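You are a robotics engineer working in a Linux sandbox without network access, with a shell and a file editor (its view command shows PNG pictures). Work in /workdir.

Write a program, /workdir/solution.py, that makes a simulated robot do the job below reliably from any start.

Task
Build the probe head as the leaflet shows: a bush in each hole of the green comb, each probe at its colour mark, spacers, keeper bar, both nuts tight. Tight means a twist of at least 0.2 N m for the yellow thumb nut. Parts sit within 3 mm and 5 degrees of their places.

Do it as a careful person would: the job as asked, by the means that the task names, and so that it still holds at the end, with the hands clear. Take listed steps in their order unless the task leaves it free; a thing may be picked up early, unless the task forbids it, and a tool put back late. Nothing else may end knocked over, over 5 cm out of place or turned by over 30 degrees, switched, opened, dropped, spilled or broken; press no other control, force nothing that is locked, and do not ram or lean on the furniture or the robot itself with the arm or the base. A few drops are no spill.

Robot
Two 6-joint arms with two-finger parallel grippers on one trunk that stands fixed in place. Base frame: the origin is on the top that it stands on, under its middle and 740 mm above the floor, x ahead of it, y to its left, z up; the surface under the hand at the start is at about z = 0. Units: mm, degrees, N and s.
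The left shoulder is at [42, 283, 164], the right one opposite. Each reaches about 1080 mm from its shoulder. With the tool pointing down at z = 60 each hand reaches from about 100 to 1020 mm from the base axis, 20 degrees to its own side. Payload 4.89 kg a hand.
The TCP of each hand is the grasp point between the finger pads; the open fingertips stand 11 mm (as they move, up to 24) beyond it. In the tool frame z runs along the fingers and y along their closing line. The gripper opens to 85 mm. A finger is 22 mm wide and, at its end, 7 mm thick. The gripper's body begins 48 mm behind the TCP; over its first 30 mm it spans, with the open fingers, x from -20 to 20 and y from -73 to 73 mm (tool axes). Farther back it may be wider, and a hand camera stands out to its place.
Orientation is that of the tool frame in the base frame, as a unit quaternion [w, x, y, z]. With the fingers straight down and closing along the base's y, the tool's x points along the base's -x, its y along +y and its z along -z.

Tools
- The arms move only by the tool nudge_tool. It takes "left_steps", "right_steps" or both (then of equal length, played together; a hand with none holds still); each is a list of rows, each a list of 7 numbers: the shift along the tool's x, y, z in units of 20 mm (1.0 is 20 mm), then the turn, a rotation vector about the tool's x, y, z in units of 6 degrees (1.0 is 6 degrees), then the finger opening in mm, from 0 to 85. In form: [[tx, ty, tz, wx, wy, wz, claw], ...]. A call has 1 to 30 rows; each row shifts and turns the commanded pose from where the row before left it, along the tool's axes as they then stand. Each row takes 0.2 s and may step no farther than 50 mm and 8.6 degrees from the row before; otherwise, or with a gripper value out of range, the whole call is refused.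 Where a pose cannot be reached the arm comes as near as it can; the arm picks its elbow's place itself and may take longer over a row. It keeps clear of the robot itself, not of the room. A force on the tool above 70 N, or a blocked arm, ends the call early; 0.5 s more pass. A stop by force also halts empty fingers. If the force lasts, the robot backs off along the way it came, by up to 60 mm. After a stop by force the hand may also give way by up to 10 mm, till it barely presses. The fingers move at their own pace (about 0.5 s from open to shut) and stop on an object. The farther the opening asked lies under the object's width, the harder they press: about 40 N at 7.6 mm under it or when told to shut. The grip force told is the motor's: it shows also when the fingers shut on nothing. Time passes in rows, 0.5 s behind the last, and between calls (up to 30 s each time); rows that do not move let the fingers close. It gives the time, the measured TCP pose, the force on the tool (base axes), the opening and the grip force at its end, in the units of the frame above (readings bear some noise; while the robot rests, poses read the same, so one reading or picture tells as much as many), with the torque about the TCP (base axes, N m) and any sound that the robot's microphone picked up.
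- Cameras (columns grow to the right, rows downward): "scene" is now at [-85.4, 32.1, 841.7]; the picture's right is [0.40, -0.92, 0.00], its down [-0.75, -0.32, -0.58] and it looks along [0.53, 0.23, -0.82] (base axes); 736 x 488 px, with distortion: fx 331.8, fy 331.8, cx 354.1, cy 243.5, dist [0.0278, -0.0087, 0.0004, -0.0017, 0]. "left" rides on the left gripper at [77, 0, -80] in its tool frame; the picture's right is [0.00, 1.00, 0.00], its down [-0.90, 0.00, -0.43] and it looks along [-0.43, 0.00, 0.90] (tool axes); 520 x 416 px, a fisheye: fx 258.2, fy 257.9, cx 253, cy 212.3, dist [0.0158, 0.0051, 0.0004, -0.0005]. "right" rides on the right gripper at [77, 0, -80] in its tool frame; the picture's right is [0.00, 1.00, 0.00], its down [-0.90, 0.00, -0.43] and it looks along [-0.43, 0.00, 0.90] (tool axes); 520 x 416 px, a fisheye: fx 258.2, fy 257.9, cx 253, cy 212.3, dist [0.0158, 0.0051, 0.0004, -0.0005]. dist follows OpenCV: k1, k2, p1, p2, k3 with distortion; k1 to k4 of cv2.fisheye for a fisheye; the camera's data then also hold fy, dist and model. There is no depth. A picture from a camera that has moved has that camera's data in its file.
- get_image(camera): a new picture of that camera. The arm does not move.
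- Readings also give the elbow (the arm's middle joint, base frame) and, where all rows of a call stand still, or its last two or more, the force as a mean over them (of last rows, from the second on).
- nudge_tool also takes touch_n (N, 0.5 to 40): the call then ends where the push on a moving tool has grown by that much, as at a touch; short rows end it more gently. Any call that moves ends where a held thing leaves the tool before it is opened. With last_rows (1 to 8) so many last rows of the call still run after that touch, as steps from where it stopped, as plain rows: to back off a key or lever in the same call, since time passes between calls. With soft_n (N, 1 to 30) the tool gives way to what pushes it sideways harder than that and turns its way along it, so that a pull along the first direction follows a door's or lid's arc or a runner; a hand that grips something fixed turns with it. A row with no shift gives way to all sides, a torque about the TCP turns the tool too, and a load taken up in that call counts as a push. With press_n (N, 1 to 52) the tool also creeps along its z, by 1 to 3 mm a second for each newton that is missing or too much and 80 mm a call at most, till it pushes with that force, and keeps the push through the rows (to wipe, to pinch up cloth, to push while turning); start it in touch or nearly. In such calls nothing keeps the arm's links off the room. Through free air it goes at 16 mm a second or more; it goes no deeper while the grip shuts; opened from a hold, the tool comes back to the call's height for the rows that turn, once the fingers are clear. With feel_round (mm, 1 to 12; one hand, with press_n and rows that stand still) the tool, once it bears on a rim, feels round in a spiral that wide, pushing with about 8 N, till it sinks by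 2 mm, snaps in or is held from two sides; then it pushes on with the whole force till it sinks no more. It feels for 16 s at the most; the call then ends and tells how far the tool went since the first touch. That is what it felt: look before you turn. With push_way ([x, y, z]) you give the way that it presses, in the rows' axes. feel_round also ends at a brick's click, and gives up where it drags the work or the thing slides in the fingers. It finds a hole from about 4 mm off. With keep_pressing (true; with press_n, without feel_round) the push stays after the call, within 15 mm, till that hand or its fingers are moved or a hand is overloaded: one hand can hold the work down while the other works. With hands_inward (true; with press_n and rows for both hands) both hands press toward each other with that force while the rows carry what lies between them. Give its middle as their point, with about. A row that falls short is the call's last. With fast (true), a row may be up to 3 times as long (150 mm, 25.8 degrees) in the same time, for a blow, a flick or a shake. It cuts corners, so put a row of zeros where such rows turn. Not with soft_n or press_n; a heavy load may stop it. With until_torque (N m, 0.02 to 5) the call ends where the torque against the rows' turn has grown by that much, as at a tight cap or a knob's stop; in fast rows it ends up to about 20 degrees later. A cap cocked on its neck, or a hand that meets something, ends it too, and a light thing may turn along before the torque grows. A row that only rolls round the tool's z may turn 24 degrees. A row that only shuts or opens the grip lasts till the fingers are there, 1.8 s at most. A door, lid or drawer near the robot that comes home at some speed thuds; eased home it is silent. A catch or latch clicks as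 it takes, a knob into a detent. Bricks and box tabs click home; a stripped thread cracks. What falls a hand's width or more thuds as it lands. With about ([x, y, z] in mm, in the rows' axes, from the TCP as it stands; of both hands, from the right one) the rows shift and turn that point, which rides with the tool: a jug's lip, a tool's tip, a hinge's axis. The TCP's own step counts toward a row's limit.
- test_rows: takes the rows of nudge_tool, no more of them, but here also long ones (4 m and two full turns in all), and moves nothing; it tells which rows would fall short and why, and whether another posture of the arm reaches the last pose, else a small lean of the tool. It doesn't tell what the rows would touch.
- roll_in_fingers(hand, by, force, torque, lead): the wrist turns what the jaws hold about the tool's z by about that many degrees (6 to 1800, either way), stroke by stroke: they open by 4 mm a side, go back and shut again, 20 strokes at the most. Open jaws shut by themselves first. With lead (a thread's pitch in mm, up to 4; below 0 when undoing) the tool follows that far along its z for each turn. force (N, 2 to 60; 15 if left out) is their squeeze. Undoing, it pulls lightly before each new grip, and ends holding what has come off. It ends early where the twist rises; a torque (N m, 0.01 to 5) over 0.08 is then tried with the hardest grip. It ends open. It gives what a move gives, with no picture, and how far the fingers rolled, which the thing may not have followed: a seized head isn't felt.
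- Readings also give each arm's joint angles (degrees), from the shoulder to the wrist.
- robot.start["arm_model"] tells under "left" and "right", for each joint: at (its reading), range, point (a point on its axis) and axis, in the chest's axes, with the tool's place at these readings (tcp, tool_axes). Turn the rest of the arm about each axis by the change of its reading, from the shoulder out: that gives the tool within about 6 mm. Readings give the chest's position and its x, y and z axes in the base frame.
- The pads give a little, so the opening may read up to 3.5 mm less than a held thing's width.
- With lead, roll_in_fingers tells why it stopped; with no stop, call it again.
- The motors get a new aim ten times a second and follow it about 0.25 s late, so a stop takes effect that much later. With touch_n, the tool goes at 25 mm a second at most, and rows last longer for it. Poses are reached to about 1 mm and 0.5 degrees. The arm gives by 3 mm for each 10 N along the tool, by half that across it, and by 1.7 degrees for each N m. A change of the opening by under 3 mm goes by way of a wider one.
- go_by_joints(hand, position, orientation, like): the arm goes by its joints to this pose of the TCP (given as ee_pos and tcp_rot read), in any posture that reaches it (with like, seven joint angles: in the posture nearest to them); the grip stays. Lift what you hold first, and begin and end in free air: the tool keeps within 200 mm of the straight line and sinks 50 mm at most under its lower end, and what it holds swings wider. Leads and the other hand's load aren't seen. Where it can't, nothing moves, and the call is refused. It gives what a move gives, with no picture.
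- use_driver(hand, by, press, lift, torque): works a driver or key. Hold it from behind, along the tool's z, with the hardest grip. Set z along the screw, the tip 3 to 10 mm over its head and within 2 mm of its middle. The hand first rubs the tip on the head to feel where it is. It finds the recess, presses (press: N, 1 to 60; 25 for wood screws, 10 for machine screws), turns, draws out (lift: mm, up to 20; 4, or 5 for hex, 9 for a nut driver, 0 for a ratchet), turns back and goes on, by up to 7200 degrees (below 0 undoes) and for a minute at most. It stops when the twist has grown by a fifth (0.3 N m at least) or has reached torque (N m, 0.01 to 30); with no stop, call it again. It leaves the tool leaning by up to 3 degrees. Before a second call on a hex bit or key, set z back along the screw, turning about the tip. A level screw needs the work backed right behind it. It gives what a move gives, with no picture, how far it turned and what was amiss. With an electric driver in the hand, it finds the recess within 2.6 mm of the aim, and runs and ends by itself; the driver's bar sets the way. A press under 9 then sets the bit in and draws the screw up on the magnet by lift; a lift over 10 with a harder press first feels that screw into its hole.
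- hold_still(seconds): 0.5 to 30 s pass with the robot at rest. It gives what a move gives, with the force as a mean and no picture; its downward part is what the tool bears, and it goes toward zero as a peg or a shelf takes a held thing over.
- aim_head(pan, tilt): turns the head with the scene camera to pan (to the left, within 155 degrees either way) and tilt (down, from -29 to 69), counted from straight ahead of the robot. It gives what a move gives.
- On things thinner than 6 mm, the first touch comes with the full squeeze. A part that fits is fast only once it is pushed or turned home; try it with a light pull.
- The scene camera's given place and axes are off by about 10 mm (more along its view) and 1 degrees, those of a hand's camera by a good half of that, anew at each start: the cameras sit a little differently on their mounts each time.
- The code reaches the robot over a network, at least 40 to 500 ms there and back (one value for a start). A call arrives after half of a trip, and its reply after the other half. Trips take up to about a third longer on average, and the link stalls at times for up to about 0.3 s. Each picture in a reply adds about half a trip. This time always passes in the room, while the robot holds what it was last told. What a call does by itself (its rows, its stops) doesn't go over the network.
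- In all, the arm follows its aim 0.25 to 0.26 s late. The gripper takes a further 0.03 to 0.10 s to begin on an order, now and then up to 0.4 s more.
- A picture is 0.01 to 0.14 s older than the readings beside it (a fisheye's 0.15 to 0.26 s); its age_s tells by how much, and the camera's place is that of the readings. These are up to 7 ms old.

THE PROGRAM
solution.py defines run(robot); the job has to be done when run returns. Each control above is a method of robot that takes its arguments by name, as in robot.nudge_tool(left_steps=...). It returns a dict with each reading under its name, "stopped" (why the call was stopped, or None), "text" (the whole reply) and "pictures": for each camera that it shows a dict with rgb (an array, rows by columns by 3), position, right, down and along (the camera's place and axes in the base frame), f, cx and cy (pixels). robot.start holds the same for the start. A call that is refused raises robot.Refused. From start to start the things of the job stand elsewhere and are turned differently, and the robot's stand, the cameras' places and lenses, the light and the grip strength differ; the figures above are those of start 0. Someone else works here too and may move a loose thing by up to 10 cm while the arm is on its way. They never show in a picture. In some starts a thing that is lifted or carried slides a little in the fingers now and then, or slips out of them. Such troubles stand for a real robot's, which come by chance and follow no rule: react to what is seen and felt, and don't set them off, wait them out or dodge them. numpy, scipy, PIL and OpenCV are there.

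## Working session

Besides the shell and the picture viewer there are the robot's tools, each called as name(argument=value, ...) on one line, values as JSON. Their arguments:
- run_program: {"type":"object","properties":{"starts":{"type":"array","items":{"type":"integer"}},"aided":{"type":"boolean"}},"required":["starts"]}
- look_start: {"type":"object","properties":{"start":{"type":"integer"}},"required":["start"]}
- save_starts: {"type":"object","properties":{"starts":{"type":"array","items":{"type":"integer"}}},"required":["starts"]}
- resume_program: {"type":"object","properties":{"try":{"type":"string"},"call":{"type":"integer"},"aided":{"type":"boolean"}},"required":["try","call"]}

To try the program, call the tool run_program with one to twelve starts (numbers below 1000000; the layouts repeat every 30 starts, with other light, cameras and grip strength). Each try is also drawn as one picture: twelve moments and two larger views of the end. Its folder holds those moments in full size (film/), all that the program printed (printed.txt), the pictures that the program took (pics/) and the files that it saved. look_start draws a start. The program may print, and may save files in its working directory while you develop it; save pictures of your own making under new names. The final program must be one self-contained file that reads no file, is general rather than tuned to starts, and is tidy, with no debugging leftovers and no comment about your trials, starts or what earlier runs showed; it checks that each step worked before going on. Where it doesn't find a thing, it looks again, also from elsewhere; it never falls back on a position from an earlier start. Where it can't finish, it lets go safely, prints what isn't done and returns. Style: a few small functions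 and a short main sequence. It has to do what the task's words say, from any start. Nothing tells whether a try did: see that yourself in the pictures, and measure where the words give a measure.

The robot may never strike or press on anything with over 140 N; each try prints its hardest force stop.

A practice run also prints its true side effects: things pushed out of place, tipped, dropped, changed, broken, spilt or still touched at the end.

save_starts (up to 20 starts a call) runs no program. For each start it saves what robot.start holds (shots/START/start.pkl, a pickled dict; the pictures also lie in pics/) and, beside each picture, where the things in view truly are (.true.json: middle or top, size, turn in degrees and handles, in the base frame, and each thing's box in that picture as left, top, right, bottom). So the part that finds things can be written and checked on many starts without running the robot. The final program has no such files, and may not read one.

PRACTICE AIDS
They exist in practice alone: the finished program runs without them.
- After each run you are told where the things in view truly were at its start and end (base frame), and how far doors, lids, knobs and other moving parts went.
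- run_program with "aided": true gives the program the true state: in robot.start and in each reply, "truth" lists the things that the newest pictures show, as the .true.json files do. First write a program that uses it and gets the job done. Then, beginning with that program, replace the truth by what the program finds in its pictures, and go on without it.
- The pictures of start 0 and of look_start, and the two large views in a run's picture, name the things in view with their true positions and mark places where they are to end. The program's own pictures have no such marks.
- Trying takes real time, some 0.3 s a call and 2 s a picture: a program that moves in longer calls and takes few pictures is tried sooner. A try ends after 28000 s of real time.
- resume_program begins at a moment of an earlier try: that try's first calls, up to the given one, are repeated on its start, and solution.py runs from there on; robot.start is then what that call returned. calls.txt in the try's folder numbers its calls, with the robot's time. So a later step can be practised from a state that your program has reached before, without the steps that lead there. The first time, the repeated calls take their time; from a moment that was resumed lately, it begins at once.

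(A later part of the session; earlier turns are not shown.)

```bash
cd /workdir/dev; cat p1_geom.py p2_shapes.py
```

```text
"""Builds the probe head of the leaflet: bushes, probes, spacers, keeper bar and thumb nuts."""
import contextlib
import copy
import functools
import itertools

import cv2
import numpy as np
from scipy.ndimage import maximum_filter
from scipy.optimize import least_squares
from scipy.spatial.transform import Rotation

inv, norm = np.linalg.inv, np.linalg.norm


class GiveUp(Exception):
    """The job cannot be carried on."""


class Mishap(Exception):
    """A step went wrong; it may be tried again after a fresh look."""


# ---------------------------------------------------------------- frames (4 x 4; mm, degrees)

def frame(pos=(0, 0, 0), turn=(0, 0, 0)):
    pose = np.eye(4)
    pose[:3, :3] = Rotation.from_rotvec(np.radians(turn)).as_matrix()
    pose[:3, 3] = pos
    return pose


def flat(x, y, yaw=0, z=0):
    return frame((x, y, z), (0, 0, yaw))


def raised(pose, by):
    pose = pose.copy()
    pose[2, 3] += by
    return pose


def apply(pose, points):
    return points @ np.swapaxes(pose[..., :3, :3], -1, -2) + pose[..., None, :3, 3]


def bearing(vector):
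    return np.degrees(np.arctan2(vector[1], vector[0]))


def along(angle):
    return np.array([np.cos(np.radians(angle)), np.sin(np.radians(angle))])


def wrap(angle):
    return (angle + 180) % 360 - 180


def unit(vectors):
    return vectors / (norm(vectors, axis=-1, keepdims=True) + 1e-9)


def tool_pose(pos, yaw, pitch=0, lean=0):
    """Fingers down, camera behind them as seen along yaw; pitch swings the fingers forward and lean to the left."""
    return frame(pos, (0, 0, yaw)) @ frame(turn=(lean, 0, 0)) @ frame(turn=(0, 180 - pitch, 0))


def attitude(tool):
    """The tool's yaw, pitch and lean."""
    yaw, level = bearing(tool[:3, 1]) - 90, norm(tool[:2, 1])
    return yaw, bearing((-tool[2, 2] / level, tool[:2, 2] @ along(yaw))), bearing((level, tool[2, 1]))


def first(candidates, test, limit=None):
    return next(filter(test, itertools.islice(candidates, limit)), None)


# ---------------------------------------------------------------- shapes

def box(x, y, bottom, top, half_x, half_y):
    return x, y, bottom, top, half_x, half_y, 0


def rod(x, y, bottom, top, radius):
    return x, y, bottom, top, 0, 0, radius


def ring(x, y, z, radius):
    """Points on a level circle, each followed by its tangent."""
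    a = np.linspace(0, 2 * np.pi, int(8 + 1.4 * radius), endpoint=False)
    return np.c_[x + radius * np.cos(a), y + radius * np.sin(a), z + 0 * a, -np.sin(a), np.cos(a), 0 * a]


def border(x, y, z, half_x, half_y):
    """Points on a level rectangle, each followed by its tangent."""
    def spread(half):
        return np.linspace(-1, 1, int(2 * np.sqrt(half)) - 1)[:, None] * (half - 2.5)
    return np.vstack([[x, y + s * half_y, z, 1, 0, 0] + spread(half_x) * np.eye(6)[0] for s in (-1, 1)] +
                     [[x + s * half_x, y, z, 0, 1, 0] + spread(half_y) * np.eye(6)[1] for s in (-1, 1)])


class Shape:
    """Boxes and upright rods with holes and marks drawn on them, and more solids around them to keep clear of."""

    def __init__(self, solids, drawn=(), around=()):
        self.solids, self.bulk, self.drawn = np.array(solids, float), np.array([*solids, *around], float), drawn
        lines, flanks = list(drawn), [np.zeros((0, 4))]
        for x, y, bottom, top, half_x, half_y, radius in solids:
            if radius:
                lines += [ring(x, y, z, radius) for z in (bottom, top) if radius > 5]
                heights = np.linspace(bottom, top, int((top - bottom) / 3.5) + 3)[1:-1]
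                flanks += [[[x, y, z, side * radius] for z in heights for side in (-1, 1)]]
            else:
                lines.append(border(x, y, top, half_x, half_y))
        self.lines, self.flanks = np.vstack(lines), np.vstack(flanks)

    def plus(self, other, x, z):
        """This shape with another one standing on it, which takes up room and hides edges but adds none."""
        shape, added = copy.copy(self), other.solids + (x, 0, z, z, 0, 0, 0)
        shape.solids, shape.bulk = np.vstack([self.solids, added]), np.vstack([self.bulk, added])
        return shape

    def edges(self, eye):
        """The edge points that an eye sees, and their tangents (all in the shape's own frame)."""
        centre, radius = self.flanks[:, :2], self.flanks[:, 3:]
        toward = eye[:2] - centre
        lean = radius / np.maximum(norm(toward, axis=1, keepdims=True), np.abs(radius))
        rim = centre + radius * (lean * unit(toward) + np.sqrt(1 - lean ** 2) * unit(toward)[:, ::-1] * (-1, 1))
        flanks = np.c_[rim, self.flanks[:, 2], np.tile((0, 0, 1), (len(rim), 1))]
        edges = np.vstack([self.lines, flanks])
        edges = edges[~self.hides(edges[:, :3], eye)]
        return edges[:, :3], edges[:, 3:]

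    def hides(self, points, eye, swell=-0.25):
        """Whether the shape stands between each point and the eye."""
        x, y, bottom, top, half_x, half_y, radius = self.solids.T
        half = np.c_[half_x + radius, half_y + radius, (top - bottom) / 2] + swell
        start, way = points[:, None] - np.c_[x, y, (top + bottom) / 2], (eye - points)[:, None] + 1e-9
        ends = np.stack([(-half - start) / way, (half - start) / way])
        enter, leave = ends.min(0).max(-1).clip(0), ends.max(0).min(-1).clip(None, 1)
        nearest = np.clip(-(start * way)[..., :2].sum(-1) / (way[..., :2] ** 2).sum(-1), enter, leave)
        inside = norm((start + nearest[..., None] * way)[..., :2], axis=-1) < radius + swell
        return ((enter < leave) & (inside | (radius == 0))).any(1)

    def gap(self, points):
        """Distance of each point from the shape; below zero inside it."""
        x, y, bottom, top, half_x, half_y, radius = self.bulk.T
        dx, dy = np.abs(points[:, :1] - x) - half_x, np.abs(points[:, 1:2] - y) - half_y
        sideways = np.hypot(dx.clip(0), dy.clip(0)) + np.maximum(dx, dy).clip(None, 0) - radius
        return np.maximum(sideways, np.maximum(bottom - points[:, 2:], points[:, 2:] - top)).min(1)

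    @functools.cache
    def skin(self, step):
        """Points spread over the surface."""
        points = []
        for x, y, bottom, top, half_x, half_y, radius in self.solids:
            half = np.array([half_x + radius, half_y + radius, (top - bottom) / 2])
            grid = np.stack(np.meshgrid(*[np.linspace(-1, 1, int(2 * h / step) + 2) for h in half]), -1).reshape(-1, 3)
            grid = grid[np.abs(grid).max(1) == 1]
            if radius:
                grid[:, :2] = unit(grid[:, :2]) * np.abs(grid[:, :2]).max(1, keepdims=True)
            points.append(grid * half + (x, y, (top + bottom) / 2))
        return np.vstack(points)


class Gleaming(Shape):
    """A bright rod that lies with its -x side up: it shows a streak where it mirrors the light from above."""

    def edges(self, eye):
        points, tangents = super().edges(eye)
        _, _, bottom, top, _, _, radius = self.solids[0]
        mirror = bearing(unit(eye[:2]) + (-1, 0))
        streak = [(*radius * along(mirror + side), z) for side in (-16, 16) for z in np.linspace(bottom + 2, top - 2, 12)]
        return np.vstack([points, streak]), np.vstack([tangents, np.tile((0, 0, 1), (len(streak), 1))])


class Thing:
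    """A shape at a pose; the loose parts also have a kind."""

    def __init__(self, shape, pose, kind=None, score=0):
        self.shape, self.pose, self.kind, self.score = shape, pose, kind, score

    def at(self, pose, score=0):
        return Thing(self.shape, pose, self.kind, score)

    def gap(self, points):
        return self.shape.gap(apply(inv(self.pose), points))

    def skin(self, step):
        return apply(self.pose, self.shape.skin(step))

    def edges(self, eye):
        points, tangents = self.shape.edges((inv(self.pose) @ (*eye, 1))[:3])
        return apply(self.pose, points), tangents @ self.pose[:3, :3].T

    @property
    def middle(self):
        """The middle of its widest piece."""
        solids = self.shape.solids
        return (self.pose @ (0, 0, solids[solids[:, 5:].sum(1).argmax(), 2:4].mean(), 1))[:3]

    @property
    def is_upright(self):
        return self.pose[2, 2] > 0.995


def fingertip(opening):
    """How far the fingertips stand beyond the TCP."""
    return np.interp(opening, (35, 50, 60, 85), (24, 21, 19, 11))


def hand_shape(opening):
    """The gripper with its camera, in the tool frame."""
    tip, half = fingertip(opening), opening / 2
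    fingers = [part for side in (-1, 1) for part in (
        box(0, side * (half + 4), tip - 14, tip, 11, 4),
        box(0, side * (half + 7), tip - 38, tip - 14, 11, 7),
        box(0, side * (half + 16), tip - 56, tip - 38, 15, 16))]
    return Shape(fingers + [box(0, 0, -90, -48, 20, max(half + 32, 66)), rod(0, 0, -200, -70, 40),
                            box(69, 0, -110, -66, 31, 22), box(-48, 0, -130, -90, 10, 20)])


@functools.cache
def hand_skin(opening):
    return hand_shape(opening).skin(8)


HOLES, STUDS = (-90, -54, -18, 18, 54, 90), (-128, 128)
COMB_TOP, STUD_TOP, MARK_Y = 56, 98, -17.7
COMB = Shape([box(0, 0, 16, COMB_TOP, 146, 22), box(0, 0, 0, 16, 147.2, 49)] +
             [rod(x, 0, COMB_TOP, STUD_TOP, 4) for x in STUDS],
             [ring(x, 0, COMB_TOP, 8.2) for x in HOLES] + [border(x, MARK_Y, COMB_TOP, 7, 3.7) for x in HOLES] +
             [border(0, 0, 16, 146, 22)] + [ring(x, y, 16, 4.5) for x in (-136.5, 136.5) for y in (-38, 38)] +
             [ring(x, 0, z, 4) for x in STUDS for z in (COMB_TOP, STUD_TOP)],
             around=[box(0, 36, 16, 39, 97, 14)])
SOCKETS = [(x, y) for x in (-30, 30) for y in (-60, 0, 60)]
BAR_RESTS = [box(-100, y, 8, 18, 22, 7) for y in (-10, 90)]
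BUSH_RACK = Shape([box(0, 0, 8, 38, 55, 85), box(-40, 40, 0, 8, 100, 150)], [ring(x, y, 38, 8.5) for x, y in SOCKETS],
                  around=BAR_RESTS)
LEAFLET = [box(171 + 0.58 * z, 52, z, z + 20, 80, 225) for z in range(0, 280, 20)]
LEAD_TRAYS = [box(203, 580, 0, 5, 100, 450), box(224, 580, 5, 9, 100, 450)]
BIN, NEXT_BENCH = box(-30, -395, 0, 100, 165, 100), box(0, 1400, 0, 1, 1500, 500)
WALLS = [box(430, 0, 0, 900, 100, 1500), box(0, -605, 0, 900, 1500, 100)]
PROBE_RACK = Shape([box(0, 0, 8, 54, 55, 85), box(-40, -40, 0, 8, 100, 150)], [ring(x, y, 54, 8.5) for x, y in SOCKETS],
                   around=[*LEAFLET, *LEAD_TRAYS, BIN, NEXT_BENCH, *WALLS])
SHOULDER = Shape([box(117, 0, 95, 232, 118, 66), rod(0, 0, 0, 232, 95)])
MAST = Thing(Shape([rod(0, 0, 0, 110, 45), rod(0, 0, 110, 160, 62), rod(-35, 0, 160, 800, 45)]), np.eye(4))


class Kind:
    """A sort of part, with z up its axis from the foot, which goes in first.

    It is gripped at the height grip. Its foot meets the comb at the height mouth and ends at the height seat.
    For some of its solids, paint gives two tints between which their colour lies."""

    def __init__(self, name, shape, grip, mouth, seat, paint):
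        self.name, self.shape, self.grip, self.mouth, self.seat, self.paint = name, shape, grip, mouth, seat, paint
        self.length, widths = shape.solids[-1, 3], 2 * shape.solids[:, 5:].sum(1)
        self.width, self.foot_width, self.shank = widths.max(), widths[0], shape.solids[widths.argmax(), 2]
        self.head = Shape(shape.solids[widths.argmax():], [line for line in shape.drawn if line[0, 2] > 0])
        self.least_score = 0.2 if {BRASS, YELLOW} & set(paint.values()) else 0.3

    def seated(self, pose):
        """The part as it shows with its shank in a hole."""
        return Thing(self.head, pose, self)

    def standing(self, floor):
        ways = [frame((0, 0, floor)), frame((0, 0, floor + self.length), (0, 180, 0))]
        return [Thing(self.shape, pose, self) for pose in ways[:2 if self.shank else 1] if self.length < 50]

    def lying(self, floor):
        radius = (self.foot_width if self.shank > self.length / 2 else self.width) / 2
        pose = frame((-self.length / 2, 0, floor + radius), (0, bearing((self.width / 2 - radius, self.shank or 1)), 0))
        shape = Gleaming(self.shape.solids, self.shape.drawn) if self is SPACER else self.shape
        return [Thing(shape, flat(0, 0, yaw) @ pose, self)
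                for yaw in range(0, 360 if self.shank else 180, 12 if self.length < 50 else 6)]

    @property
    def rests(self):
        """The poses in which it can rest on the bench, the upright one first."""
        return [np.eye(4)] if self is BAR else [part.pose for part in self.standing(0) + self.lying(0)[:1]]


def tube(bore, *solids):
    return Shape(solids, [ring(0, 0, z, bore) for z in (0, solids[-1][3])])


CREAM, STEEL = ((-0.03, -0.4, -0.9), (0.35, 0.06, 2)), ((-0.12, -0.13, -1.1), (0.2, 0.2, 1))
RED, BLACK = ((0.4, -0.4, -3), (2.5, 0.5, 0.3)), ((-0.2, -0.3, -3), (0.3, 0.4, -0.45))
YELLOW, BRASS = ((0, -2.5, -1), (0.6, -0.4, 2)), ((0, -1.5, -1.2), (0.5, -0.25, 1))
BUSH = Kind("bush", tube(5, rod(0, 0, 0, 28, 8), rod(0, 0, 28, 38, 12)), 33.5, COMB_TOP, 28, {1: CREAM})
PROBE = Shape([rod(0, 0, 0, 44, 4), rod(0, 0, 44, 58, 8.1), rod(0, 0, 58, 71, 3.2), rod(0, 0, 71, 79, 4)], [ring(0, 0, 0, 4)])
RED_PROBE = Kind("red probe", PROBE, 51, 66, 22, {1: RED, 3: BRASS})
BLACK_PROBE = Kind("black probe", PROBE, 51, 66, 22, {1: BLACK, 3: BRASS})
SPACER = Kind("spacer", tube(4.6, rod(0, 0, 0, 24, 9)), 17, STUD_TOP, COMB_TOP, {0: STEEL})
NUT = Kind("nut", tube(4.2, rod(0, 0, 0, 4, 9), rod(0, 0, 4, 16, 13.8)), 12, STUD_TOP, 88, {1: YELLOW})
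BAR = Kind("keeper bar", Shape([box(0, 0, 0, 8, 142, 15)], [ring(x, 0, 8, 5.5) for x in HOLES] +
                               [ring(x, 0, 8, 4.5) for x in STUDS]), 5, STUD_TOP, 80, {})
PLACES = {BUSH: HOLES, RED_PROBE: HOLES, BLACK_PROBE: HOLES, SPACER: STUDS, BAR: (0,), NUT: STUDS}
RACKED = {BUSH_RACK: (BUSH,), PROBE_RACK: (RED_PROBE, BLACK_PROBE)}
```

```bash
cd /workdir/dev; cat p3_sight.py p4_arm.py
```

```text
# ---------------------------------------------------------------- sight

CAMERA = frame((77, 0, -80), (0, -25.5, 0)) @ frame(turn=(0, 0, 90))


def sample(image, pixels, method=cv2.INTER_LINEAR):
    """The image's values at these pixels; zero outside it."""
    count = pixels.size // 2
    grid = np.resize(pixels.astype(np.float32), (count // 256 + 1, 256, 2))
    values = cv2.remap(image, grid, None, method).reshape(-1, *image.shape[2:])
    return values[:count].reshape(*pixels.shape[:-1], *image.shape[2:])


def edge_field(image, noise=None):
    """For each pixel, how clearly a sharp edge runs through it and which way (as a doubled angle); and the noise."""
    smooth = cv2.GaussianBlur(image, None, 0.7)
    dx, dy = (cv2.Sobel(smooth, -1, *order, scale=1 / 8) for order in ((1, 0), (0, 1)))
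    field = np.dstack([(dx * dx - dy * dy).sum(2), (2 * dx * dy).sum(2), (dx * dx + dy * dy).sum(2)])
    field = cv2.GaussianBlur(field, None, 0.6)
    slope = np.sqrt(field[..., 2]) + 1e-6
    noise = noise or float(np.percentile(slope[20:250, 80:-80], 25))
    ridge = (slope - cv2.GaussianBlur(slope, None, 2)).clip(0)
    weight = 1.2 * ridge / (ridge + noise) / slope ** 2
    return cv2.GaussianBlur(field[..., :2] * weight[..., None], None, 0.8), noise


def doubled(normals):
    return np.c_[normals[:, 0] ** 2 - normals[:, 1] ** 2, 2 * normals[:, 0] * normals[:, 1]]


class View:
    """One picture of a hand's fisheye camera."""

    def __init__(self, picture, arm):
        axes = Rotation.from_matrix(np.transpose([picture[key] for key in ("right", "down", "along")]))
        self.arm, self.told = arm, frame(picture["position"], axes.as_rotvec(degrees=True))
        self.focal, self.centre = np.array([picture["f"], picture["fy"]]), np.array([picture["cx"], picture["cy"]])
        self.bend = [*picture["dist"][::-1], 1]
        self.image = np.log(picture["rgb"].astype(np.float32) + 20)
        self.field, self.noise = edge_field(self.image)
        self.fingers = Shape([*hand_shape(arm.width).solids[:6], box(0, 0, -90, -58, 20, 60)])
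        self.mask()

    @property
    def tool(self):
        return raised(self.told, self.arm.level) @ inv(CAMERA)

    @property
    def pose(self):
        return raised(self.told, self.arm.level) @ self.arm.mount

    def mask(self, *things):
        """Leaves out the picture's rim and what the fingers and these things cover."""
        height, width = self.image.shape[:2]
        pixels = np.stack(np.meshgrid(np.arange(1.5, width, 4), np.arange(1.5, height, 4)), -1)
        eye, shut = self.pose[:3, 3], norm(pixels - self.centre, axis=-1) > 1.06 * self.focal[0]
        for thing in (Thing(self.fingers, self.tool), *things):
            local = apply(inv(thing.pose), np.vstack([eye, eye + 400 * self.rays(pixels).reshape(-1, 3)]))
            shut |= thing.shape.hides(local[1:], local[0], swell=1).reshape(shut.shape)
        shut[[0, -1]] = shut[:, [0, -1]] = True
        self.open = cv2.resize((~shut).astype(np.float32), (width, height)).round()
        return self

    def project(self, points):
        local = apply(inv(self.pose), points)
        radius = np.hypot(local[..., 0], local[..., 1]) + 1e-9
        angle = np.arctan2(radius, local[..., 2])
        return local[..., :2] * (angle * np.polyval(self.bend, angle ** 2) / radius)[..., None] * self.focal + self.centre

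    def rays(self, pixels):
        offset = (pixels - self.centre) / self.focal
        angle = bent = norm(offset, axis=-1, keepdims=True)
        for _ in range(4):
            angle = bent / np.polyval(self.bend, angle ** 2)
        return np.concatenate([unit(offset) * np.sin(angle), np.cos(angle)], -1) @ self.pose[:3, :3].T

    def sees(self, point):
        return sample(self.open, self.project(point[None]))[0] == 1

    def outline(self, thing):
        """The thing's edge points as seen from here, their normals in the picture, and how broadside they show."""
        eye = self.pose[:3, 3]
        points, tangents = thing.edges(eye)
        broadside = norm(np.cross(tangents, unit(points - eye)), axis=1)
        return points, unit(self.project(points + tangents / 10) - self.project(points))[:, ::-1] * (-1, 1), broadside

    def agreement(self, thing, shifts):
        """For each shift of the thing and each of its edge points: the picture's support, and how much that counts."""
        points, normals, broadside = self.outline(thing)
        pixels = self.project(points + shifts[:, None])
        weight = sample(self.open, pixels) * broadside ** 2
        return np.array([(sample(self.field, pixels) * doubled(normals)).sum(-1) * weight, weight])

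    def misses(self, thing, reach):
        """Edge points, their pixels per mm across the edge, and how far off the picture's edge lies."""
        points, normals, broadside = self.outline(thing)
        pixels, steps = self.project(points), np.arange(-reach - 1, reach + 1.1, 0.5)
        profile = sample(self.image, pixels[:, None] + normals[:, None] * steps[:, None], cv2.INTER_CUBIC)
        contrast, steps = norm(profile[:, 3:] - profile[:, :-3], axis=2), steps[1:-2] + 0.25
        peak = (contrast[:, 1:-1] >= contrast[:, :-2]) & (contrast[:, 1:-1] >= contrast[:, 2:])
        merit = peak * np.sqrt(contrast[:, 1:-1]) * np.exp(-(steps[1:-1] / reach) ** 2)
        best = merit.argmax(1) + 1
        a, b, c = (contrast[np.arange(len(best)), best + i] for i in (-1, 0, 1))
        miss = steps[best] + 0.25 * (a - c) / np.minimum(a - 2 * b + c, -1e-6)
        slope = np.stack([((self.project(points + e) - pixels) * normals).sum(1) for e in np.eye(3)], 1)
        good = peak.any(1) & (b > 5 * self.noise) & (broadside > 0.5) & (sample(self.open, pixels) == 1)
        return points[good], slope[good], miss[good]


def score(thing, views, shifts=np.zeros((1, 3)), least_count=0):
    """How well the pictures bear the thing out at each shift: near 1 if it is there, near 0 if not."""
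    support, count = sum(view.agreement(thing, shifts).sum(-1) for view in views)
    return support / (np.maximum(count, least_count) + 8)


def shows_all_round(part, views):
    """Whether both flanks and both ends of a part show edges, as far as they are in sight."""
    sums = np.full((2, 4), [[0.5], [2]])
    for view in views:
        points, tangents = part.shape.edges((inv(part.pose) @ view.pose)[:3, 3])
        sides = np.where(np.abs(tangents[:, 2]) > 0.7, points[:, 1] > 0, 2 + (points[:, 2] > part.kind.length / 2))
        sums += view.agreement(part, np.zeros((1, 3)))[:, 0] @ np.eye(4)[sides]
    return (sums[0] / sums[1]).min() > 0.08


def colour(points, views):
    """The colour at these points against the bench's: red and blue over green, and brightness (logarithms)."""
    values = [np.zeros((1, 3))]
    for view in views:
        pixels = view.project(points)
        values.append(sample(view.image, pixels)[sample(view.open, pixels) == 1] - view.arm.grey)
    red, green, blue = np.vstack(values).T
    return np.median([red - green, blue - green, green], axis=1)


def has_its_colours(part, views):
    for index, (low, high) in part.kind.paint.items():
        _, _, bottom, top, _, _, radius = part.kind.shape.solids[index]
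        tint = colour(apply(part.pose, ring(0, 0, (bottom + top) / 2, 0.7 * radius)[:, :3]), views)
        if (tint < low).any() or (tint > high).any():
            return False
    return True


def is_real(part, views):
    """Whether a fitted part is really there; any straight edges look rather like the flanks of a lying one."""
    is_lying = abs(part.pose[2, 2]) < 0.9
    return (part.score > part.kind.least_score + 0.1 * (not is_lying) and has_its_colours(part, views)
            and (not is_lying or part.kind.shape is PROBE or shows_all_round(part, views)))


def effect(points, slope, axes):
    """How a small motion along and about these axes moves the edge points across their edges."""
    slope = slope @ axes[:3, :3]
    return np.c_[slope, np.radians(np.cross(apply(inv(axes), points), slope))]


def solve(effects, misses, give, gone, tolerance):
    """The motion that best removes the misses, heedless of outliers and held back by the give."""
    step, stiffness = np.zeros(len(give)), 1 / (np.array(give, float) ** 2 + 1e-9)
    for _ in range(8):
        weighted = effects.T / (tolerance ** 2 + (misses - effects @ step) ** 2)
        step = np.linalg.solve(weighted @ effects + np.diag(stiffness), weighted @ misses - stiffness * gone)
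    return step


def fit(thing, views, give, reaches=(4, 3, 2, 2), axes=np.eye(4)):
    """The thing, moved until its edges lie on those of the pictures; give tells how freely along and about the axes."""
    gone = np.zeros(6)
    for reach in reaches:
        axes = frame(thing.middle - axes[:3, 3]) @ axes
        points, slope, misses = map(np.concatenate, zip(*[view.misses(thing, reach) for view in views]))
        step = solve(effect(points, slope, axes), misses, give, gone, reach / 4)
        thing, gone = thing.at(axes @ frame(step[:3], step[3:]) @ inv(axes) @ thing.pose), gone + step
    return thing.at(thing.pose, score(thing, views)[0])


def square(span, step=1):
    """Level shifts on a grid."""
    grid = np.arange(-span, span + 0.1, step)
    return np.array([(x, y, 0) for x in grid for y in grid])


def search(things, views, shifts, least_count=0):
    """The best of the things, each tried at all the shifts."""
    scores = np.array([score(thing, views, shifts, least_count) for thing in things])
    best, shift = np.unravel_index(scores.argmax(), scores.shape)
    return things[best].at(frame(shifts[shift]) @ things[best].pose, scores.max())


def follow(thing, views, give, shifts, turns=((0, 0, 0),), axes=np.eye(4)):
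    """The thing fitted where it was, or, if that is clearly better, shifted and turned about the axes."""
    pivot = frame(thing.middle - axes[:3, 3]) @ axes
    turned = [thing.at(pivot @ frame(turn=turn) @ inv(pivot) @ thing.pose) for turn in turns]
    turned = [guess for guess in turned if guess.skin(20)[:, 2].min() > -2] or [thing]
    near, far = (fit(guess, views, give, (3, 2, 2), axes) for guess in (thing, search(turned, views, shifts)))
    return far if far.score > near.score + 0.05 else near


def follow_held(part, view):
    """A part between the pads as the view shows it: it may have slid along the fingers, and less likely turned."""
    give = (0.5, 0.5, 1, 0.1, 1, 0.3) if part.kind is BAR else (0, 0.5, 0.3, 0.5 * (part.kind.shape is PROBE), 0, 0)
    axes = flat(*part.middle[:2], attitude(view.tool)[0], part.middle[2])
    part = last = best = fit(part, [view], np.multiply(give, (0, 1, 0, 1, 0, 1)), (4, 3, 2), axes)
    count = view.agreement(part, np.zeros((1, 3)))[1].sum()
    for slide, swing, margin in ((1, 0, 0.05), (14, 0, 0.05), (14, 24, 0.11)):
        shifts = np.array([(x, 0, z) for x in (-1, 0, 1) for z in np.arange(-min(slide, 7), slide + 0.1, 0.5)])
        turned = [part.at(axes @ frame(turn=(0, turn, 0)) @ inv(axes) @ part.pose) for turn in range(-swing, swing + 1, 3)]
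        moved = search(turned, [view], shifts @ view.tool[:3, :3].T, count)
        best, last = moved if moved.score > last.score + margin else best, moved
    return fit(best, [view], give, (3, 2, 2), axes)


class Survey:
    """Several views laid over one another on level planes, to find things anywhere in an area."""

    def __init__(self, views, corner, far_corner, step=1.25):
        self.views, self.step, self.levels = views, step, {}
        self.grid = np.stack(np.meshgrid(*[np.arange(a, b, step) for a, b in zip(corner, far_corner)]), -1)

    def level(self, z):
        """The views' mean edge field on the plane at this height."""
        if z not in self.levels:
            points = np.dstack([self.grid, np.full(self.grid.shape[:2], z)])
            total, weights = 0, 0.2
            for view in self.views:
                pixels = view.project(points).astype(np.float32)
                steepness = unit(view.pose[:3, 3] - points)[..., 2:].astype(np.float32)
                weight = cv2.remap(view.open, pixels, None, cv2.INTER_LINEAR)[..., None] * steepness.clip(0) ** 3
                field, _ = edge_field(cv2.remap(view.image, pixels, None, cv2.INTER_LINEAR), view.noise)
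                total, weights = total + field * weight, weights + weight
            self.levels[z] = cv2.split(total / weights)
        return self.levels[z]

    def match(self, thing):
        """How well the thing's outline from above fits, lengthwise and crosswise, at each place of the area."""
        points, tangents = thing.edges(np.array([0, 0, 1e5]))
        level = np.percentile(points[np.abs(tangents[:, 2]) < 0.1, 2], 65)
        keep = (np.abs(points[:, 2] - level) < 12) & (np.abs(tangents[:, 2]) < 0.7)
        crosswise, product = np.abs(tangents @ thing.pose[:3, 1]) > 0.7, 1
        for group in (keep & crosswise, keep & ~crosswise):
            cells = (points[group, :2] / self.step).round().astype(int)
            half = np.abs(cells).max()
            kernel = np.zeros((2 * half + 1, 2 * half + 1, 2), np.float32)
            np.add.at(kernel, (cells[:, 1] + half, cells[:, 0] + half), -doubled(unit(tangents[group, :2])) / len(cells))
            product = product * sum(cv2.filter2D(field, -1, part, borderType=cv2.BORDER_CONSTANT)
                                    for field, part in zip(self.level(4 * round(level / 4)), cv2.split(kernel))).clip(0.06)
        return np.sqrt(product)

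    def peaks(self, things, count):
        """The likeliest places for the things (given at the origin, each turned a little more than the last)."""
        matches = np.array([self.match(thing) for thing in things])
        tops = np.argwhere((matches > 0.12) & (matches == maximum_filter(matches, (5, 9, 9), mode="wrap")))
        return [things[i].at(flat(*self.grid[row, column]) @ things[i].pose)
                for i, row, column in tops[np.argsort(-matches[tuple(tops.T)])[:count]]]


LEVEL = (10, 10, 0, 0, 0, 10)


def find_flat(shape, views, area):
    """Finds a large thing that stands on the bench, or None."""
    guesses = Survey(views, *area, 3).peaks([Thing(shape, flat(0, 0, yaw)) for yaw in range(0, 180, 3)], 6)
    best = max((fit(guess.at(guess.pose @ flat(0, 0, yaw)), views, (10, 10, 6, 1, 1, 10), (5, 4, 3, 2, 2))
                for guess in guesses for yaw in (0, 180)), key=lambda guess: guess.score, default=None)
    if best and best.score > 0.45:
        return fit(best.at(flat(*best.pose[:2, 3], bearing(best.pose[:2, 0]))), views, LEVEL)


def find_bar(views, area, comb):
    """Finds the keeper bar, which may lean on something, or None."""
    best, freely = None, functools.partial(fit, give=(20, 10, 20, 8, 8, 10), reaches=(8, 6, 4, 3, 2))
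    for z, view in itertools.product((15, 45, 70, 100), views):
        guesses = Survey([view], *area, 3).peaks([Thing(BAR.shape, flat(0, 0, yaw, z), BAR) for yaw in range(0, 180, 3)], 3)
        for guess, tilt in itertools.product(guesses, ((0, 0), (0, -20), (0, 20), (-30, 0), (30, 0))):
            bar = freely(freely(guess.at(guess.pose @ frame(turn=(*tilt, 0))), [view]), views)
            if bar.score > (best.score if best else 0.4) and comb.gap(bar.skin(5)).min() > -4.2:
                best = bar
        if best:
            return fit(search([best], views, np.outer(range(-108, 109, 36), best.pose[:3, 0])), views, (3, 3, 3, 2, 2, 3))


def rests_on(part, fixtures, floor):
    """Whether the part could lie there: beside or on the fixtures, not in or under them."""
    skin, above = part.skin(5), part.middle + np.outer(range(0, 25, 5), (0, 0, 1))
    gap = min(fixture.gap(skin).min() for fixture in fixtures)
    return gap > -4.2 and (floor == 0 or gap < 3) and all(fixture.gap(above).min() > 3 for fixture in fixtures)


def stands_apart(part, others):
    return all(min(other.gap(part.middle[None])[0], part.gap(other.middle[None])[0]) > 3 for other in others)


def fit_loose(part, views, shifts=square(1)):
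    """A loose part fitted to the views, in those ways in which it can have shifted and turned where it rests."""
    axis = part.pose[:3, 2]
    if part.kind is BAR:
        return follow(part, views, (3, 3, 2, 2, 2, 3), shifts, [(0, 0, yaw) for yaw in (-2, 0, 2)])
    if abs(axis[2]) > 0.995:
        return follow(part, views, (3, 3, 0.3, 0, 0, 0), shifts)
    turns = [(0, tilt, yaw) for tilt in (-12, 0, 12) for yaw in range(-10, 11, 5)]
    return follow(part, views, (3, 3, 0.2, 0, 2, 8), shifts, turns, flat(0, 0, bearing(axis)))


def shows_right_end(nut, view):
    """Whether the nut's end that faces the view has its colour: the top is yellow and the foot is steel."""
    facing = unit(view.pose[:3, 3] - nut.middle) @ nut.pose[:3, 2]
    blue = colour(apply(nut.pose, ring(0, 0, NUT.length * (facing > 0), 6.5)[:, :3]), [view])[1]
    return abs(facing) < 0.25 or (blue < -0.4) == (facing > 0)


def fit_any_way(nut, views):
    """A nut fitted in the way of resting that shows best; from afar it looks much the same leaning or upside down."""
    def resting(tilt, yaw):
        way = nut.at(flat(0, 0, yaw) @ frame(turn=(0, tilt, 0)))
        return way.at(frame((*(nut.middle - way.middle)[:2], floor - way.skin(4)[:, 2].min())) @ way.pose)

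    floor = nut.skin(4)[:, 2].min()
    ways = [[resting(tilt, yaw) for yaw in range(0, 360, 20 if tilt % 180 else 360)] for tilt in (0, 10, 40, 180)]
    ways += [[resting(90, middle + yaw) for yaw in range(-40, 41, 10)] for middle in range(0, 360, 90)]
    fitted = [fit_loose(search(turned, views, square(9, 1.5)), views) for turned in ways]
    return max(fitted, key=lambda way: way.score + 0.07 * (way is fitted[0]) +
               0.2 * all(shows_right_end(way, view) for view in views))


def find_parts(survey, seated, kinds, fixtures, floors):
    """The round parts in the survey's area, best seen first: the seated ones that are there, and loose ones of the kinds."""
    def views_of(guess):
        return [view for view in survey.views if view.sees(guess.middle)]

    def is_likely(guess):
        views = views_of(guess)
        return views and has_its_colours(guess, views) and score(guess, views)[0] > 0.12

    guesses, parts = list(filter(is_likely, seated)), []
    for kind, floor in itertools.product(set(kinds) - {BAR}, floors):
        for ways in filter(None, (kind.standing(floor), kind.lying(floor))):
            peaks = (guess for guess in survey.peaks(ways, 300) if rests_on(guess, fixtures, floor))
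            guesses += itertools.islice(filter(is_likely, peaks), 12)
    for part in sorted((fit_loose(guess, views_of(guess)) for guess in guesses), key=lambda part: -part.score):
        if views_of(part) and is_real(part, views_of(part)) and stands_apart(part, parts):
            parts.append(part)
    return parts


def calibrate(arm, comb, views):
    """Works out how the camera sits on the hand from views of the comb; gives the comb, or None if they don't agree."""
    seen, guesses = [], [comb.at(comb.pose @ flat(0, 0, yaw, z)) for yaw in (-4, -2, 0, 2, 4) for z in (-6, 0, 6)]
    for view in views:
        own = fit(search(guesses, [view], square(24, 1.5)), [view], (8, 8, 8, 2, 2, 3), (5, 4, 3, 2, 2))
        points = view.misses(own, 2)[0]
        if own.score > 0.4:
            seen.append((view, apply(inv(own.pose), points), view.project(points)))

    def errors(x):
        arm.mount, arm.level = frame(x[:3], x[3:6]), x[6]
        return np.concatenate([(view.project(apply(comb.pose @ flat(*x[7:]), points)) - pixels).ravel()
                               for view, points, pixels in seen] + [x[:7] / (5, 5, 5, 1, 1, 1, 1)])

    x = least_squares(errors, np.zeros(10), loss="cauchy", f_scale=0.7).x
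    if len(seen) >= 4 and np.median(np.abs(errors(x))) < 0.4:
        return fit(comb.at(comb.pose @ flat(*x[7:])), [view.mask() for view in views], LEVEL, (2, 2))

# ---------------------------------------------------------------- arms

TRAVEL_HEIGHT = 185
SHOULDER_HEIGHT, UPPER_ARM, FOREARM = 164, 425, 392


class Arm:
    """Moves one hand from its measured pose along arcs round its own base."""

    def __init__(self, robot, name):
        self.robot, self.name, self.side = robot, name, 1 if name == "left" else -1
        self.base = np.array(robot.start["arm_model"][name]["point"][0][:2], float)
        self.mount, self.level, self.grey = np.eye(4), 0, None
        self.opening, self.held, self.parked = 85, None, False
        self.read(robot.start)

    def read(self, reply):
        w, x, y, z = reply[self.name + "_tcp_rot"]
        turn = Rotation.from_quat((x, y, z, w)).as_rotvec(degrees=True)
        self.pose = raised(frame(reply[self.name + "_ee_pos"], turn), self.level)
        self.width, self.load = reply[self.name + "_grip_width"], -reply[self.name + "_force"][2]
        if self.held and self.width < 3:
            name, self.held = self.held.kind.name, None
            raise Mishap(f"the {name} slipped out of the fingers")
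        return reply

    @property
    def foot(self):
        """Height of the held part's foot."""
        return (self.pose @ self.held.pose)[2, 3]

    def reach(self, point):
        return norm(point[..., :2] - self.base, axis=-1)

    def heading(self, point):
        """Direction of the arm's plane when its wrist is over this point."""
        return bearing(point[:2] - self.base) + self.side * np.degrees(np.arcsin(min(1, 134 / self.reach(point))))

    def joints(self, tool):
        """The middles of the wrist's three housings and of the elbow, the last joint's angle, and the wrist's fold."""
        centre = tool[:3, 3] - 242 * tool[:3, 2]
        ahead, across = (np.append(along(self.heading(centre) + turn), 0) for turn in (0, 90))
        out = unit(np.cross(tool[:3, 2], across))
        knuckle, shoulder = centre - 100 * out, np.append(self.base, SHOULDER_HEIGHT)
        span = (knuckle - shoulder) @ ahead, (knuckle - shoulder)[2]
        bend = np.arccos(np.clip((UPPER_ARM ** 2 + norm(span) ** 2 - FOREARM ** 2) / (2 * UPPER_ARM * norm(span)), -1, 1))
        elbow = shoulder + UPPER_ARM * along(bearing(span) + np.degrees(bend)) @ (ahead, (0, 0, 1))
        housings = np.array([centre, knuckle - 40 * out, knuckle + self.side * 127 * across, elbow])
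        return housings, bearing(-out @ tool[:3, :2]), np.degrees(np.arcsin(tool[:3, 2] @ across))

    def shoulder(self, tool):
        return Thing(SHOULDER, flat(*self.base, self.heading(self.joints(tool)[0][0]) - 90 * self.side))

    def effort(self, tool):
        """How awkward the pose is for the arm; infinite if it is plainly beyond it."""
        housings, roll, fold = self.joints(tool)
        radius, stretch = self.reach(housings[0]), norm(housings[2] - (*self.base, SHOULDER_HEIGHT))
        is_within_reach = radius > 215 and 152 < stretch < 812 and self.side * self.heading(housings[0]) > -90
        if not is_within_reach or abs(roll) > 165 or abs(fold) > (50 if self.held else 45):
            return np.inf
        strain = max(0, 280 - radius, stretch - 760, 5 * (175 - stretch), 3 * abs(fold) - 90)
        return np.abs(attitude(tool)[1:]).sum() + abs(roll) / 10 + strain / 3

    def leg(self, start, end, tilt, lift, radii):
        """Stops from start to end: up by the lift, across with this share of the hand's tilt, and down.

        On the way across the hand keeps a distance from the base between the radii."""
        def way_up(pose, lift):
            lifted, radius = raised(pose, np.clip(TRAVEL_HEIGHT - pose[2, 3], 0, lift)), self.reach(pose[:3, 3])
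            shifted = frame((*unit(pose[:2, 3] - self.base) * (np.clip(radius, *radii) - radius), 0)) @ lifted
            top = raised(shifted, max(TRAVEL_HEIGHT, start[2, 3], end[2, 3]) - shifted[2, 3])
            return [lifted, shifted, top, tool_pose(top[:3, 3], *np.multiply(attitude(top), (1, tilt, tilt)))]

        return [*way_up(start, lift), *way_up(end, max(lift, 35))[::-1], end]

    def path(self, stops, pace=45, stride=1):
        """Poses, one for each row, that lead from stop to stop without winding the wrist past its end."""
        def polar(tool):
            yaw, *tilt = attitude(tool)
            heading = self.heading(self.joints(tool)[0][0])
            return np.array([self.reach(tool[:3, 3]), bearing(tool[:2, 3] - self.base), tool[2, 3],
                             heading + wrap(yaw - heading), *tilt])

        poses = [stops[0]]
        for a, b in itertools.pairwise(map(polar, stops)):
            length = norm(((b - a)[0], np.radians((b - a)[1]) * max(a[0], b[0]), (b - a)[2]))
            count = int(max(length / pace, norm((b - a)[3:]) / 7.5) / stride + 0.999)
            for radius, angle, z, *turn in np.linspace(a, b, count + 1)[1:]:
                poses.append(tool_pose((*(self.base + radius * along(angle)), z), *turn))
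        return poses

    def rows(self, poses):
        steps = [inv(a) @ b for a, b in itertools.pairwise(poses)]
        return [np.r_[s[:3, 3] / 20, Rotation.from_matrix(s[:3, :3]).as_rotvec(degrees=True) / 6,
                      self.opening].tolist() for s in steps]

    def rest(self, count):
        return [[0, 0, 0, 0, 0, 0, self.opening]] * count

    def can_follow(self, stops):
        poses = first((self.path(stops, stride=1.3 ** i) for i in itertools.count()), lambda poses: len(poses) <= 31)
        return "fall short" not in self.robot.test_rows(**{self.name + "_steps": self.rows(poses)})["text"]

    def play(self, rows, **options):
        """Runs the rows; tells whether they all ran in full."""
        self.parked = False
        for index in range(0, len(rows), 30):
            reply = self.read(self.robot.nudge_tool(**{self.name + "_steps": rows[index:index + 30]}, **options))
            if reply["stopped"] or "out of reach" in reply["text"]:
                return False
        return True

    def move(self, *targets, pace=None):
        pace = pace or (25 if self.held else 45)
        if not self.play(self.rows(self.path([self.pose, *targets], pace)) + self.rest(2)):
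            raise Mishap(f"the {self.name} hand was stopped on its way")

    def feel(self, target, pace, force=4):
        """Moves gently; tells whether it got there without a touch."""
        return self.play(self.rows(self.path([self.pose, target], pace)) + self.rest(1), touch_n=force)

    def lower(self, height, pace, force):
        """Brings the held part's foot down to this height; tells whether it got there without a touch."""
        return self.foot < height or self.feel(raised(self.pose, height - self.foot), pace, force)

    def feel_round(self):
        """Searches for the hole that the held part has just missed; tells whether it was felt."""
        reply = self.read(self.robot.nudge_tool(**{self.name + "_steps": self.rest(5)}, press_n=7, feel_round=4,
                                                push_way=(-self.pose[2, :3]).tolist()))
        return "sank" in (reply["stopped"] or "")

    def grip(self, opening):
        self.opening = min(85.0, opening)
        self.held = None if opening else self.held
        self.play(self.rest(1))

    def look(self):
        view = View(self.robot.get_image(camera=self.name)["pictures"][self.name], self)
        self.pose = view.tool
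        return view
```

```bash
cd /workdir/dev; cat p5_bench.py
```

```text
# ---------------------------------------------------------------- the bench, and ways to hold its parts

WITHIN_REACH = ((0, -480), (520, 480))
SIDES = {"left": ((-150, 330), (150, 790)), "right": ((-340, -230), (80, 190))}
WIDER_SIDES = {"left": ((-450, 180), (150, 880)), "right": ((-450, -300), (90, 400))}
WHOLE_BENCH = ((-450, -300), (150, 880))
FLOORS = (0, 8, 16, 26, 38, 55)
ROOM = 13


def inside(point, area):
    return (point[:2] > area[0]).all() and (point[:2] < area[1]).all()


def camera_over(arm, point, height, turn=0):
    """Tool poses that put the camera straight over the point."""
    heading = arm.heading(point) + turn
    tools = [tool_pose((*point[:2], height), heading + yaw, pitch) @ frame(-CAMERA[:3, 3])
             for yaw in (0, 40, -40, 80, -80) for pitch in (-7, -30)]
    return sorted(tools, key=lambda tool: arm.effort(tool) + abs(wrap(attitude(tool)[0] - heading)) / 3)


def pinch(pitch, depth, width=0, inward=11):
    """The point of the pads (tool frame) that is depth above the fingers' lowest corner and well inside them."""
    sin, cos = abs(np.sin(np.radians(pitch))), np.cos(np.radians(pitch))
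    inward = min(inward, depth / (2 * sin + 1e-9))
    return np.array([np.sign(pitch) * (11 - inward), 0, fingertip(width) - (depth - inward * sin) / cos])


class Grasp:
    """A way to hold a part: the fingers, turned so, close on a point of it, which lies at the pinch of the pads."""

    def __init__(self, part, point, width, turn, pinch, room=ROOM, cost=0):
        self.part, self.width, self.opening, self.cost = part, width, min(85, width + room), cost
        self.tool = tool_pose((part.pose @ (*point, 1))[:3], *turn) @ frame(-pinch)

    def follow(self, part):
        self.part, self.tool = part, part.pose @ inv(self.part.pose) @ self.tool

    def held(self, tool):
        """The part in the tool frame, once the fingers have closed on it at this pose."""
        pose = inv(tool) @ self.part.pose
        if abs(pose[1, 2]) < 0.85:
            pose = frame(pose[:3, 3] * (1, 0, 1), (0, bearing((pose[2, 2], pose[0, 2])), 0))
        return Thing(self.part.kind.shape, pose, self.part.kind)


def yaws_across(part):
    """The yaws at which the fingers close square to a round part's axis."""
    axis = part.pose[:3, 2]
    return [yaw for yaw in bearing(axis) + np.arange(0, 360, 15) if abs(axis[:2] @ along(yaw + 90)) < 0.1]


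def firm_grasps(part):
    """Grasps that keep the part true and its foot free."""
    kind, upward, pitches = part.kind, part.pose[2, 2], range(-60, 41, 10)
    if kind is BAR:
        return [Grasp(part, (x, 0, kind.grip), kind.width, (bearing(part.pose[:, 0]) + turn, pitch), pinch(pitch, 3.4),
                      cost=0.7 * abs(x)) for x in (0, -36, 36, -72, 72) for turn in (0, 180) for pitch in range(-30, 31, 10)
                if abs(part.pose[2, 1]) < 0.2]
    if upward < -0.7 and kind.shank:
        width, turned = (kind.width, 0) if kind is NUT else (kind.foot_width, 90)
        return [Grasp(part, (0, 0, 8), width, (yaw, pitch), pinch(pitch - turned, 6))
                for yaw in yaws_across(part) for pitch in (30, 40)]
    ends = [part] if kind.shank or upward > 0.7 else [part, part.at(part.pose @ frame((0, 0, kind.length), (0, 180, 0)))]
    depth = min(7, kind.grip - kind.shank - 2 if upward > 0.7 else kind.width / 2 - 3)
    return [Grasp(end, (0, 0, kind.grip), kind.width, (yaw, pitch), pinch(pitch, depth))
            for end in ends for yaw in yaws_across(part) for pitch in pitches]


def tight_grasps(part):
    """Grasps that only serve to get a part out of a tight spot: shallow, at the pads' edge, leaning, or from end to end."""
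    kind, axis = part.kind, part.pose[:3, 2]
    if kind is BAR:
        roll, yaws = abs(part.pose[2, 1]), bearing(part.pose[:, 0]) + np.array([0, 180])
        holds = [((x, 0, 6) - 9 * roll * part.pose[2, :3], kind.width, yaws, (0, -15, 15) if roll > 0.2 else [0])
                 for x in range(-108, 109, 36)]
    elif abs(axis[2]) < 0.4:
        holds = [((x, 0, kind.grip), kind.width, yaws_across(part), (0, -15, 15)) for x in (0, -4.5)]
        holds.append(((0, 0, kind.length / 2), kind.length, bearing(axis) + np.array([90, -90]), [0]))
    elif axis[2] < 0 and kind.shank > 9:
        holds = [((0, 0, 6), kind.foot_width, yaws_across(part), [0])]
    else:
        holds = [((0, 0, kind.grip), kind.width, yaws_across(part), [0])]
    return [Grasp(part, point, width, (yaw, pitch, lean), pinch(pitch, depth, width, inward),
                  ROOM if width > kind.width else 8, abs(point[0]) * (0.3 if kind is BAR else 12) - 12 * depth - 3 * inward)
            for point, width, yaws, leans in holds for yaw in yaws for pitch in (-45, -30, -15, -2, 2, 15, 30)
            for lean in leans for depth in (5.5, 4, 2.5) for inward in (11, 6, 2.5)]


class Bench:
    """What has been seen on the bench."""

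    def __init__(self):
        self.comb, self.racks, self.parts, self.tried_tools = None, {}, [], []

    @property
    def things(self):
        return [thing for thing in (self.comb, MAST, *self.racks.values(), *self.parts) if thing]

    def gap(self, points):
        """Distance of each point from the nearest thing."""
        return np.min([thing.gap(points) for thing in self.things], axis=0)

    def area(self, corners):
        """An area whose corners are given from the probe rack."""
        return self.racks[PROBE_RACK].pose[:2, 3] + corners

    def area_round(self, spot):
        corner, far_corner = self.area(WHOLE_BENCH)
        return np.clip(spot[:2], corner + (190, 170), far_corner - (190, 170)) + ((-190, -170), (190, 170))

    def elbow_room(self, arm, tool):
        """How far each of the arm's joints stays from the bench and from everything on it."""
        housings = arm.joints(tool)[0]
        return np.minimum(housings[:, 2] - 8, self.gap(housings))

    def is_clear(self, arm, tool, opening, enough=99):
        """Whether the arm reaches this pose and keeps off everything there; a plan has to leave more room than a move."""
        hand = apply(raised(tool, 2), hand_skin(round(opening)))
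        room, low, shoulder = 2 if arm.held else 3.4, hand[hand[:, 2] < 110], arm.shoulder(tool)
        if hand[:, 2].min() < room or arm.effort(tool) == np.inf or shoulder.gap(hand).min() < 5 * room - 10:
            return False
        if (self.elbow_room(arm, tool) < np.minimum(50 + 4 * room, enough)).any():
            return False
        for thing in self.things:
            if thing.gap(hand if thing.shape in (PROBE_RACK, MAST.shape) else low).min(initial=99) < room:
                return False
        studs = self.comb and apply(self.comb.pose, np.array([(x, 0, 160) for x in STUDS]))
        return not self.comb or shoulder.gap(studs).min() > min(3 * room, arm.shoulder(arm.pose).gap(studs).min() - 2)

    def is_free(self, arm, start, stops, opening, held):
        """Whether the way through the stops is clear; from a tight spot the hand has to get out at once, the joints in time."""
        has_left, enough = False, self.elbow_room(arm, start) - 3
        for index, tool in enumerate(arm.path(stops)):
            load = apply(tool, held.skin(20)) if held else None
            if held and arm.shoulder(tool).gap(load).min() < (3 if arm.held else 10):
                return False
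            is_clear = self.is_clear(arm, tool, opening, enough) and not (held and self.gap(load).min() < 5)
            is_leaving = index < 4 and not has_left and tool[2, 3] > TRAVEL_HEIGHT - 30
            if not is_clear and not (is_leaving and (self.elbow_room(arm, tool) > enough.clip(None, 55)).all()):
                return False
            has_left = is_clear
        return has_left

    def route(self, arm, stops, opening=85, held=None):
        """Targets that take the arm to each stop in turn, to the last one with the held part; None if there is no way."""
        targets = [arm.pose]
        for stop in stops:
            tilts = (1,) if min(targets[-1][2, 2], stop[2, 2], key=abs) < -0.85 else (1, 0.3)
            legs = (arm.leg(targets[-1], stop, tilt, lift, radii) for lift in (TRAVEL_HEIGHT, 60, 35, 0) for tilt in tilts
                    for radii in ((0, 999), (0, 780), (0, 480), (440, 999), (440, 440), (0, 360), (520, 999)))
            leg = first(legs, lambda leg: self.is_free(arm, targets[-1], leg[:-1], opening, held if stop is stops[-1] else None))
            if leg is None or not arm.can_follow(targets + leg):
                return None
            targets += leg
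        return targets[1:]

    def route_to_any(self, arm, tools):
        """The route to the first of the poses that the hand can get to as it is, or None."""
        opening = arm.opening or arm.width
        return first((self.route(arm, [tool], opening, arm.held) for tool in tools if self.is_clear(arm, tool, opening)), bool)

    def placings(self, arm, held, goal, opening, seating):
        """Clear tool poses that bring the held part to the goal, turned any way round, best first."""
        def cost(turn):
            lie = (tools[turn] @ held.pose)[:2, 2] @ along(arm.heading(goal[:3, 3]))
            return arm.effort(tools[turn]) + 40 * seating * abs(along(turn)[1]) + 25 * lie

        goal = min(goal, goal @ flat(0, 0, 180), key=lambda pose: (pose @ inv(held.pose))[2, 2])
        pivot, tool = frame((goal @ (0, 0, held.kind.length / 2, 1))[:3]), goal @ inv(held.pose)
        tools = {turn: pivot @ flat(0, 0, turn) @ inv(pivot) @ tool for turn in range(0, 360, 180 if held.kind is BAR else 15)}
        low, high = (-71, 45) if not seating else (-3, 3) if held.kind is NUT else (-71, 25)
        slack = 12 if arm.held else 0
        if tool[2, 2] < 0 and abs(tool[2, 1]) < 0.4 and low - slack < attitude(tool)[1] < high + slack:
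            short = goal[2, 3] + seating * held.kind.shank + 2 - apply(tool, hand_skin(round(opening)))[:, 2].min()
            for turn in sorted(tools, key=cost):
                if self.is_clear(arm, raised(tools[turn], np.clip(short, 0, (10 if seating else 5) + slack / 3)), opening):
                    yield tools[turn]

    def carrying_grasp(self, arm, grasps, goals, seating):
        """The easiest of the grasps by which the arm can take the part to one of the goals, and that goal; or None."""
        def cost(grasp):
            tries = sum(norm((grasp.tool - tool)[:3] / (1, 1, 1, 20)) < 0.5 for tool in self.tried_tools)
            return arm.effort(grasp.tool) + grasp.cost + 25 * tries

        tests = 0
        for grasp in sorted(grasps, key=cost):
            if tests > 30:
                return None
            if self.is_clear(arm, grasp.tool, grasp.opening):
                held = grasp.held(grasp.tool)
                ways = ((goal, tool) for goal in goals
                        for tool in itertools.islice(self.placings(arm, held, goal, grasp.opening, seating), 2))
                for goal, tool in itertools.islice(ways, 3):
                    tests += 1
                    if self.route(arm, [grasp.tool, tool], grasp.opening, held):
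                        return grasp, goal

    def plan(self, arm, part, seat, may_move):
        """A grasp and where to take the part with it: to its seat, or else to an open place, more upright if that can be."""
        grasps, rests = firm_grasps(part), part.kind.rests
        as_it_is = min(rests, key=lambda rest: abs(rest[2, 2] - part.pose[2, 2]))
        plan = self.carrying_grasp(arm, grasps, [seat], True) if part.is_upright or part.kind is not NUT else None
        if may_move:
            for rest in [rest for rest in rests if 0.5 < rest[2, 2] - as_it_is[2, 2] < 1.5] + [as_it_is]:
                plan = plan or self.carrying_grasp(arm, grasps, self.open_places(arm, part, rest), False)
            plan = plan or self.carrying_grasp(arm, tight_grasps(part), self.open_places(arm, part, as_it_is), False)
        return plan

    def open_places(self, arm, part, rest):
        """A few poses on the open bench for a part that is to rest in this way."""
        def is_open(pose):
            return self.gap(apply(pose, part.kind.shape.skin(15))).min() > 15

        spots = np.array([(x, y, 4) for x in range(110, 470, 20) for y in range(-400, 720, 20)], float)
        spots = spots[(np.abs(arm.reach(spots) - 460) < 180) & (norm(spots, axis=1) > 160)]
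        cost = norm(spots - part.middle, axis=1) - 8 * self.gap(spots).clip(None, 75) + 4 * (400 - arm.reach(spots)).clip(0)
        yaws = range(0, 180, 15 if part.kind is BAR else 180)
        poses = (first((flat(x, y, yaw) @ rest for yaw in yaws), is_open) for x, y, _ in spots[np.argsort(cost)[:180:3]])
        return list(itertools.islice((pose for pose in poses if pose is not None), 12))

    def suits(self, pose, left, right, slack=0):
        """Whether both arms can work on a comb at this pose."""
        line = apply(pose, np.array([(x, 0, 0) for x in STUDS + HOLES]))
        return min(left.reach(line[:2]).min() - 250, left.reach(line[2:]).min() - 275, line[:, 0].min() - 90,
                   right.reach(line).min() - 280, 870 - right.reach(line).max()) > -slack

    def comb_places(self, left, right):
        """Poses that suit both arms and that the comb can be carried to, nearest first."""
        skin, start = COMB.skin(15), self.comb.pose
        moves = np.array(list(itertools.product(range(-160, 161, 10), range(-160, 161, 10), range(-60, 61, 10))))

        def moved(move):
            return flat(*move[:2]) @ start @ flat(0, 0, move[2])

        def gap(pose, things):
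            return min((thing.gap(apply(pose, skin)).min() for thing in things), default=99)

        for elbow_room in (35, 15):
            for move in moves[np.argsort(norm(moves[:, :2], axis=1) + 1.5 * np.abs(moves[:, 2]))]:
                if (self.suits(moved(move), left, right, -5) and gap(moved(move), self.racks.values()) > 12
                        and gap(moved(move), self.parts) > elbow_room
                        and all(gap(raised(moved(move * share), 12), self.things[1:]) > 3 for share in (0.25, 0.5, 0.75))):
                    yield moved(move)
```

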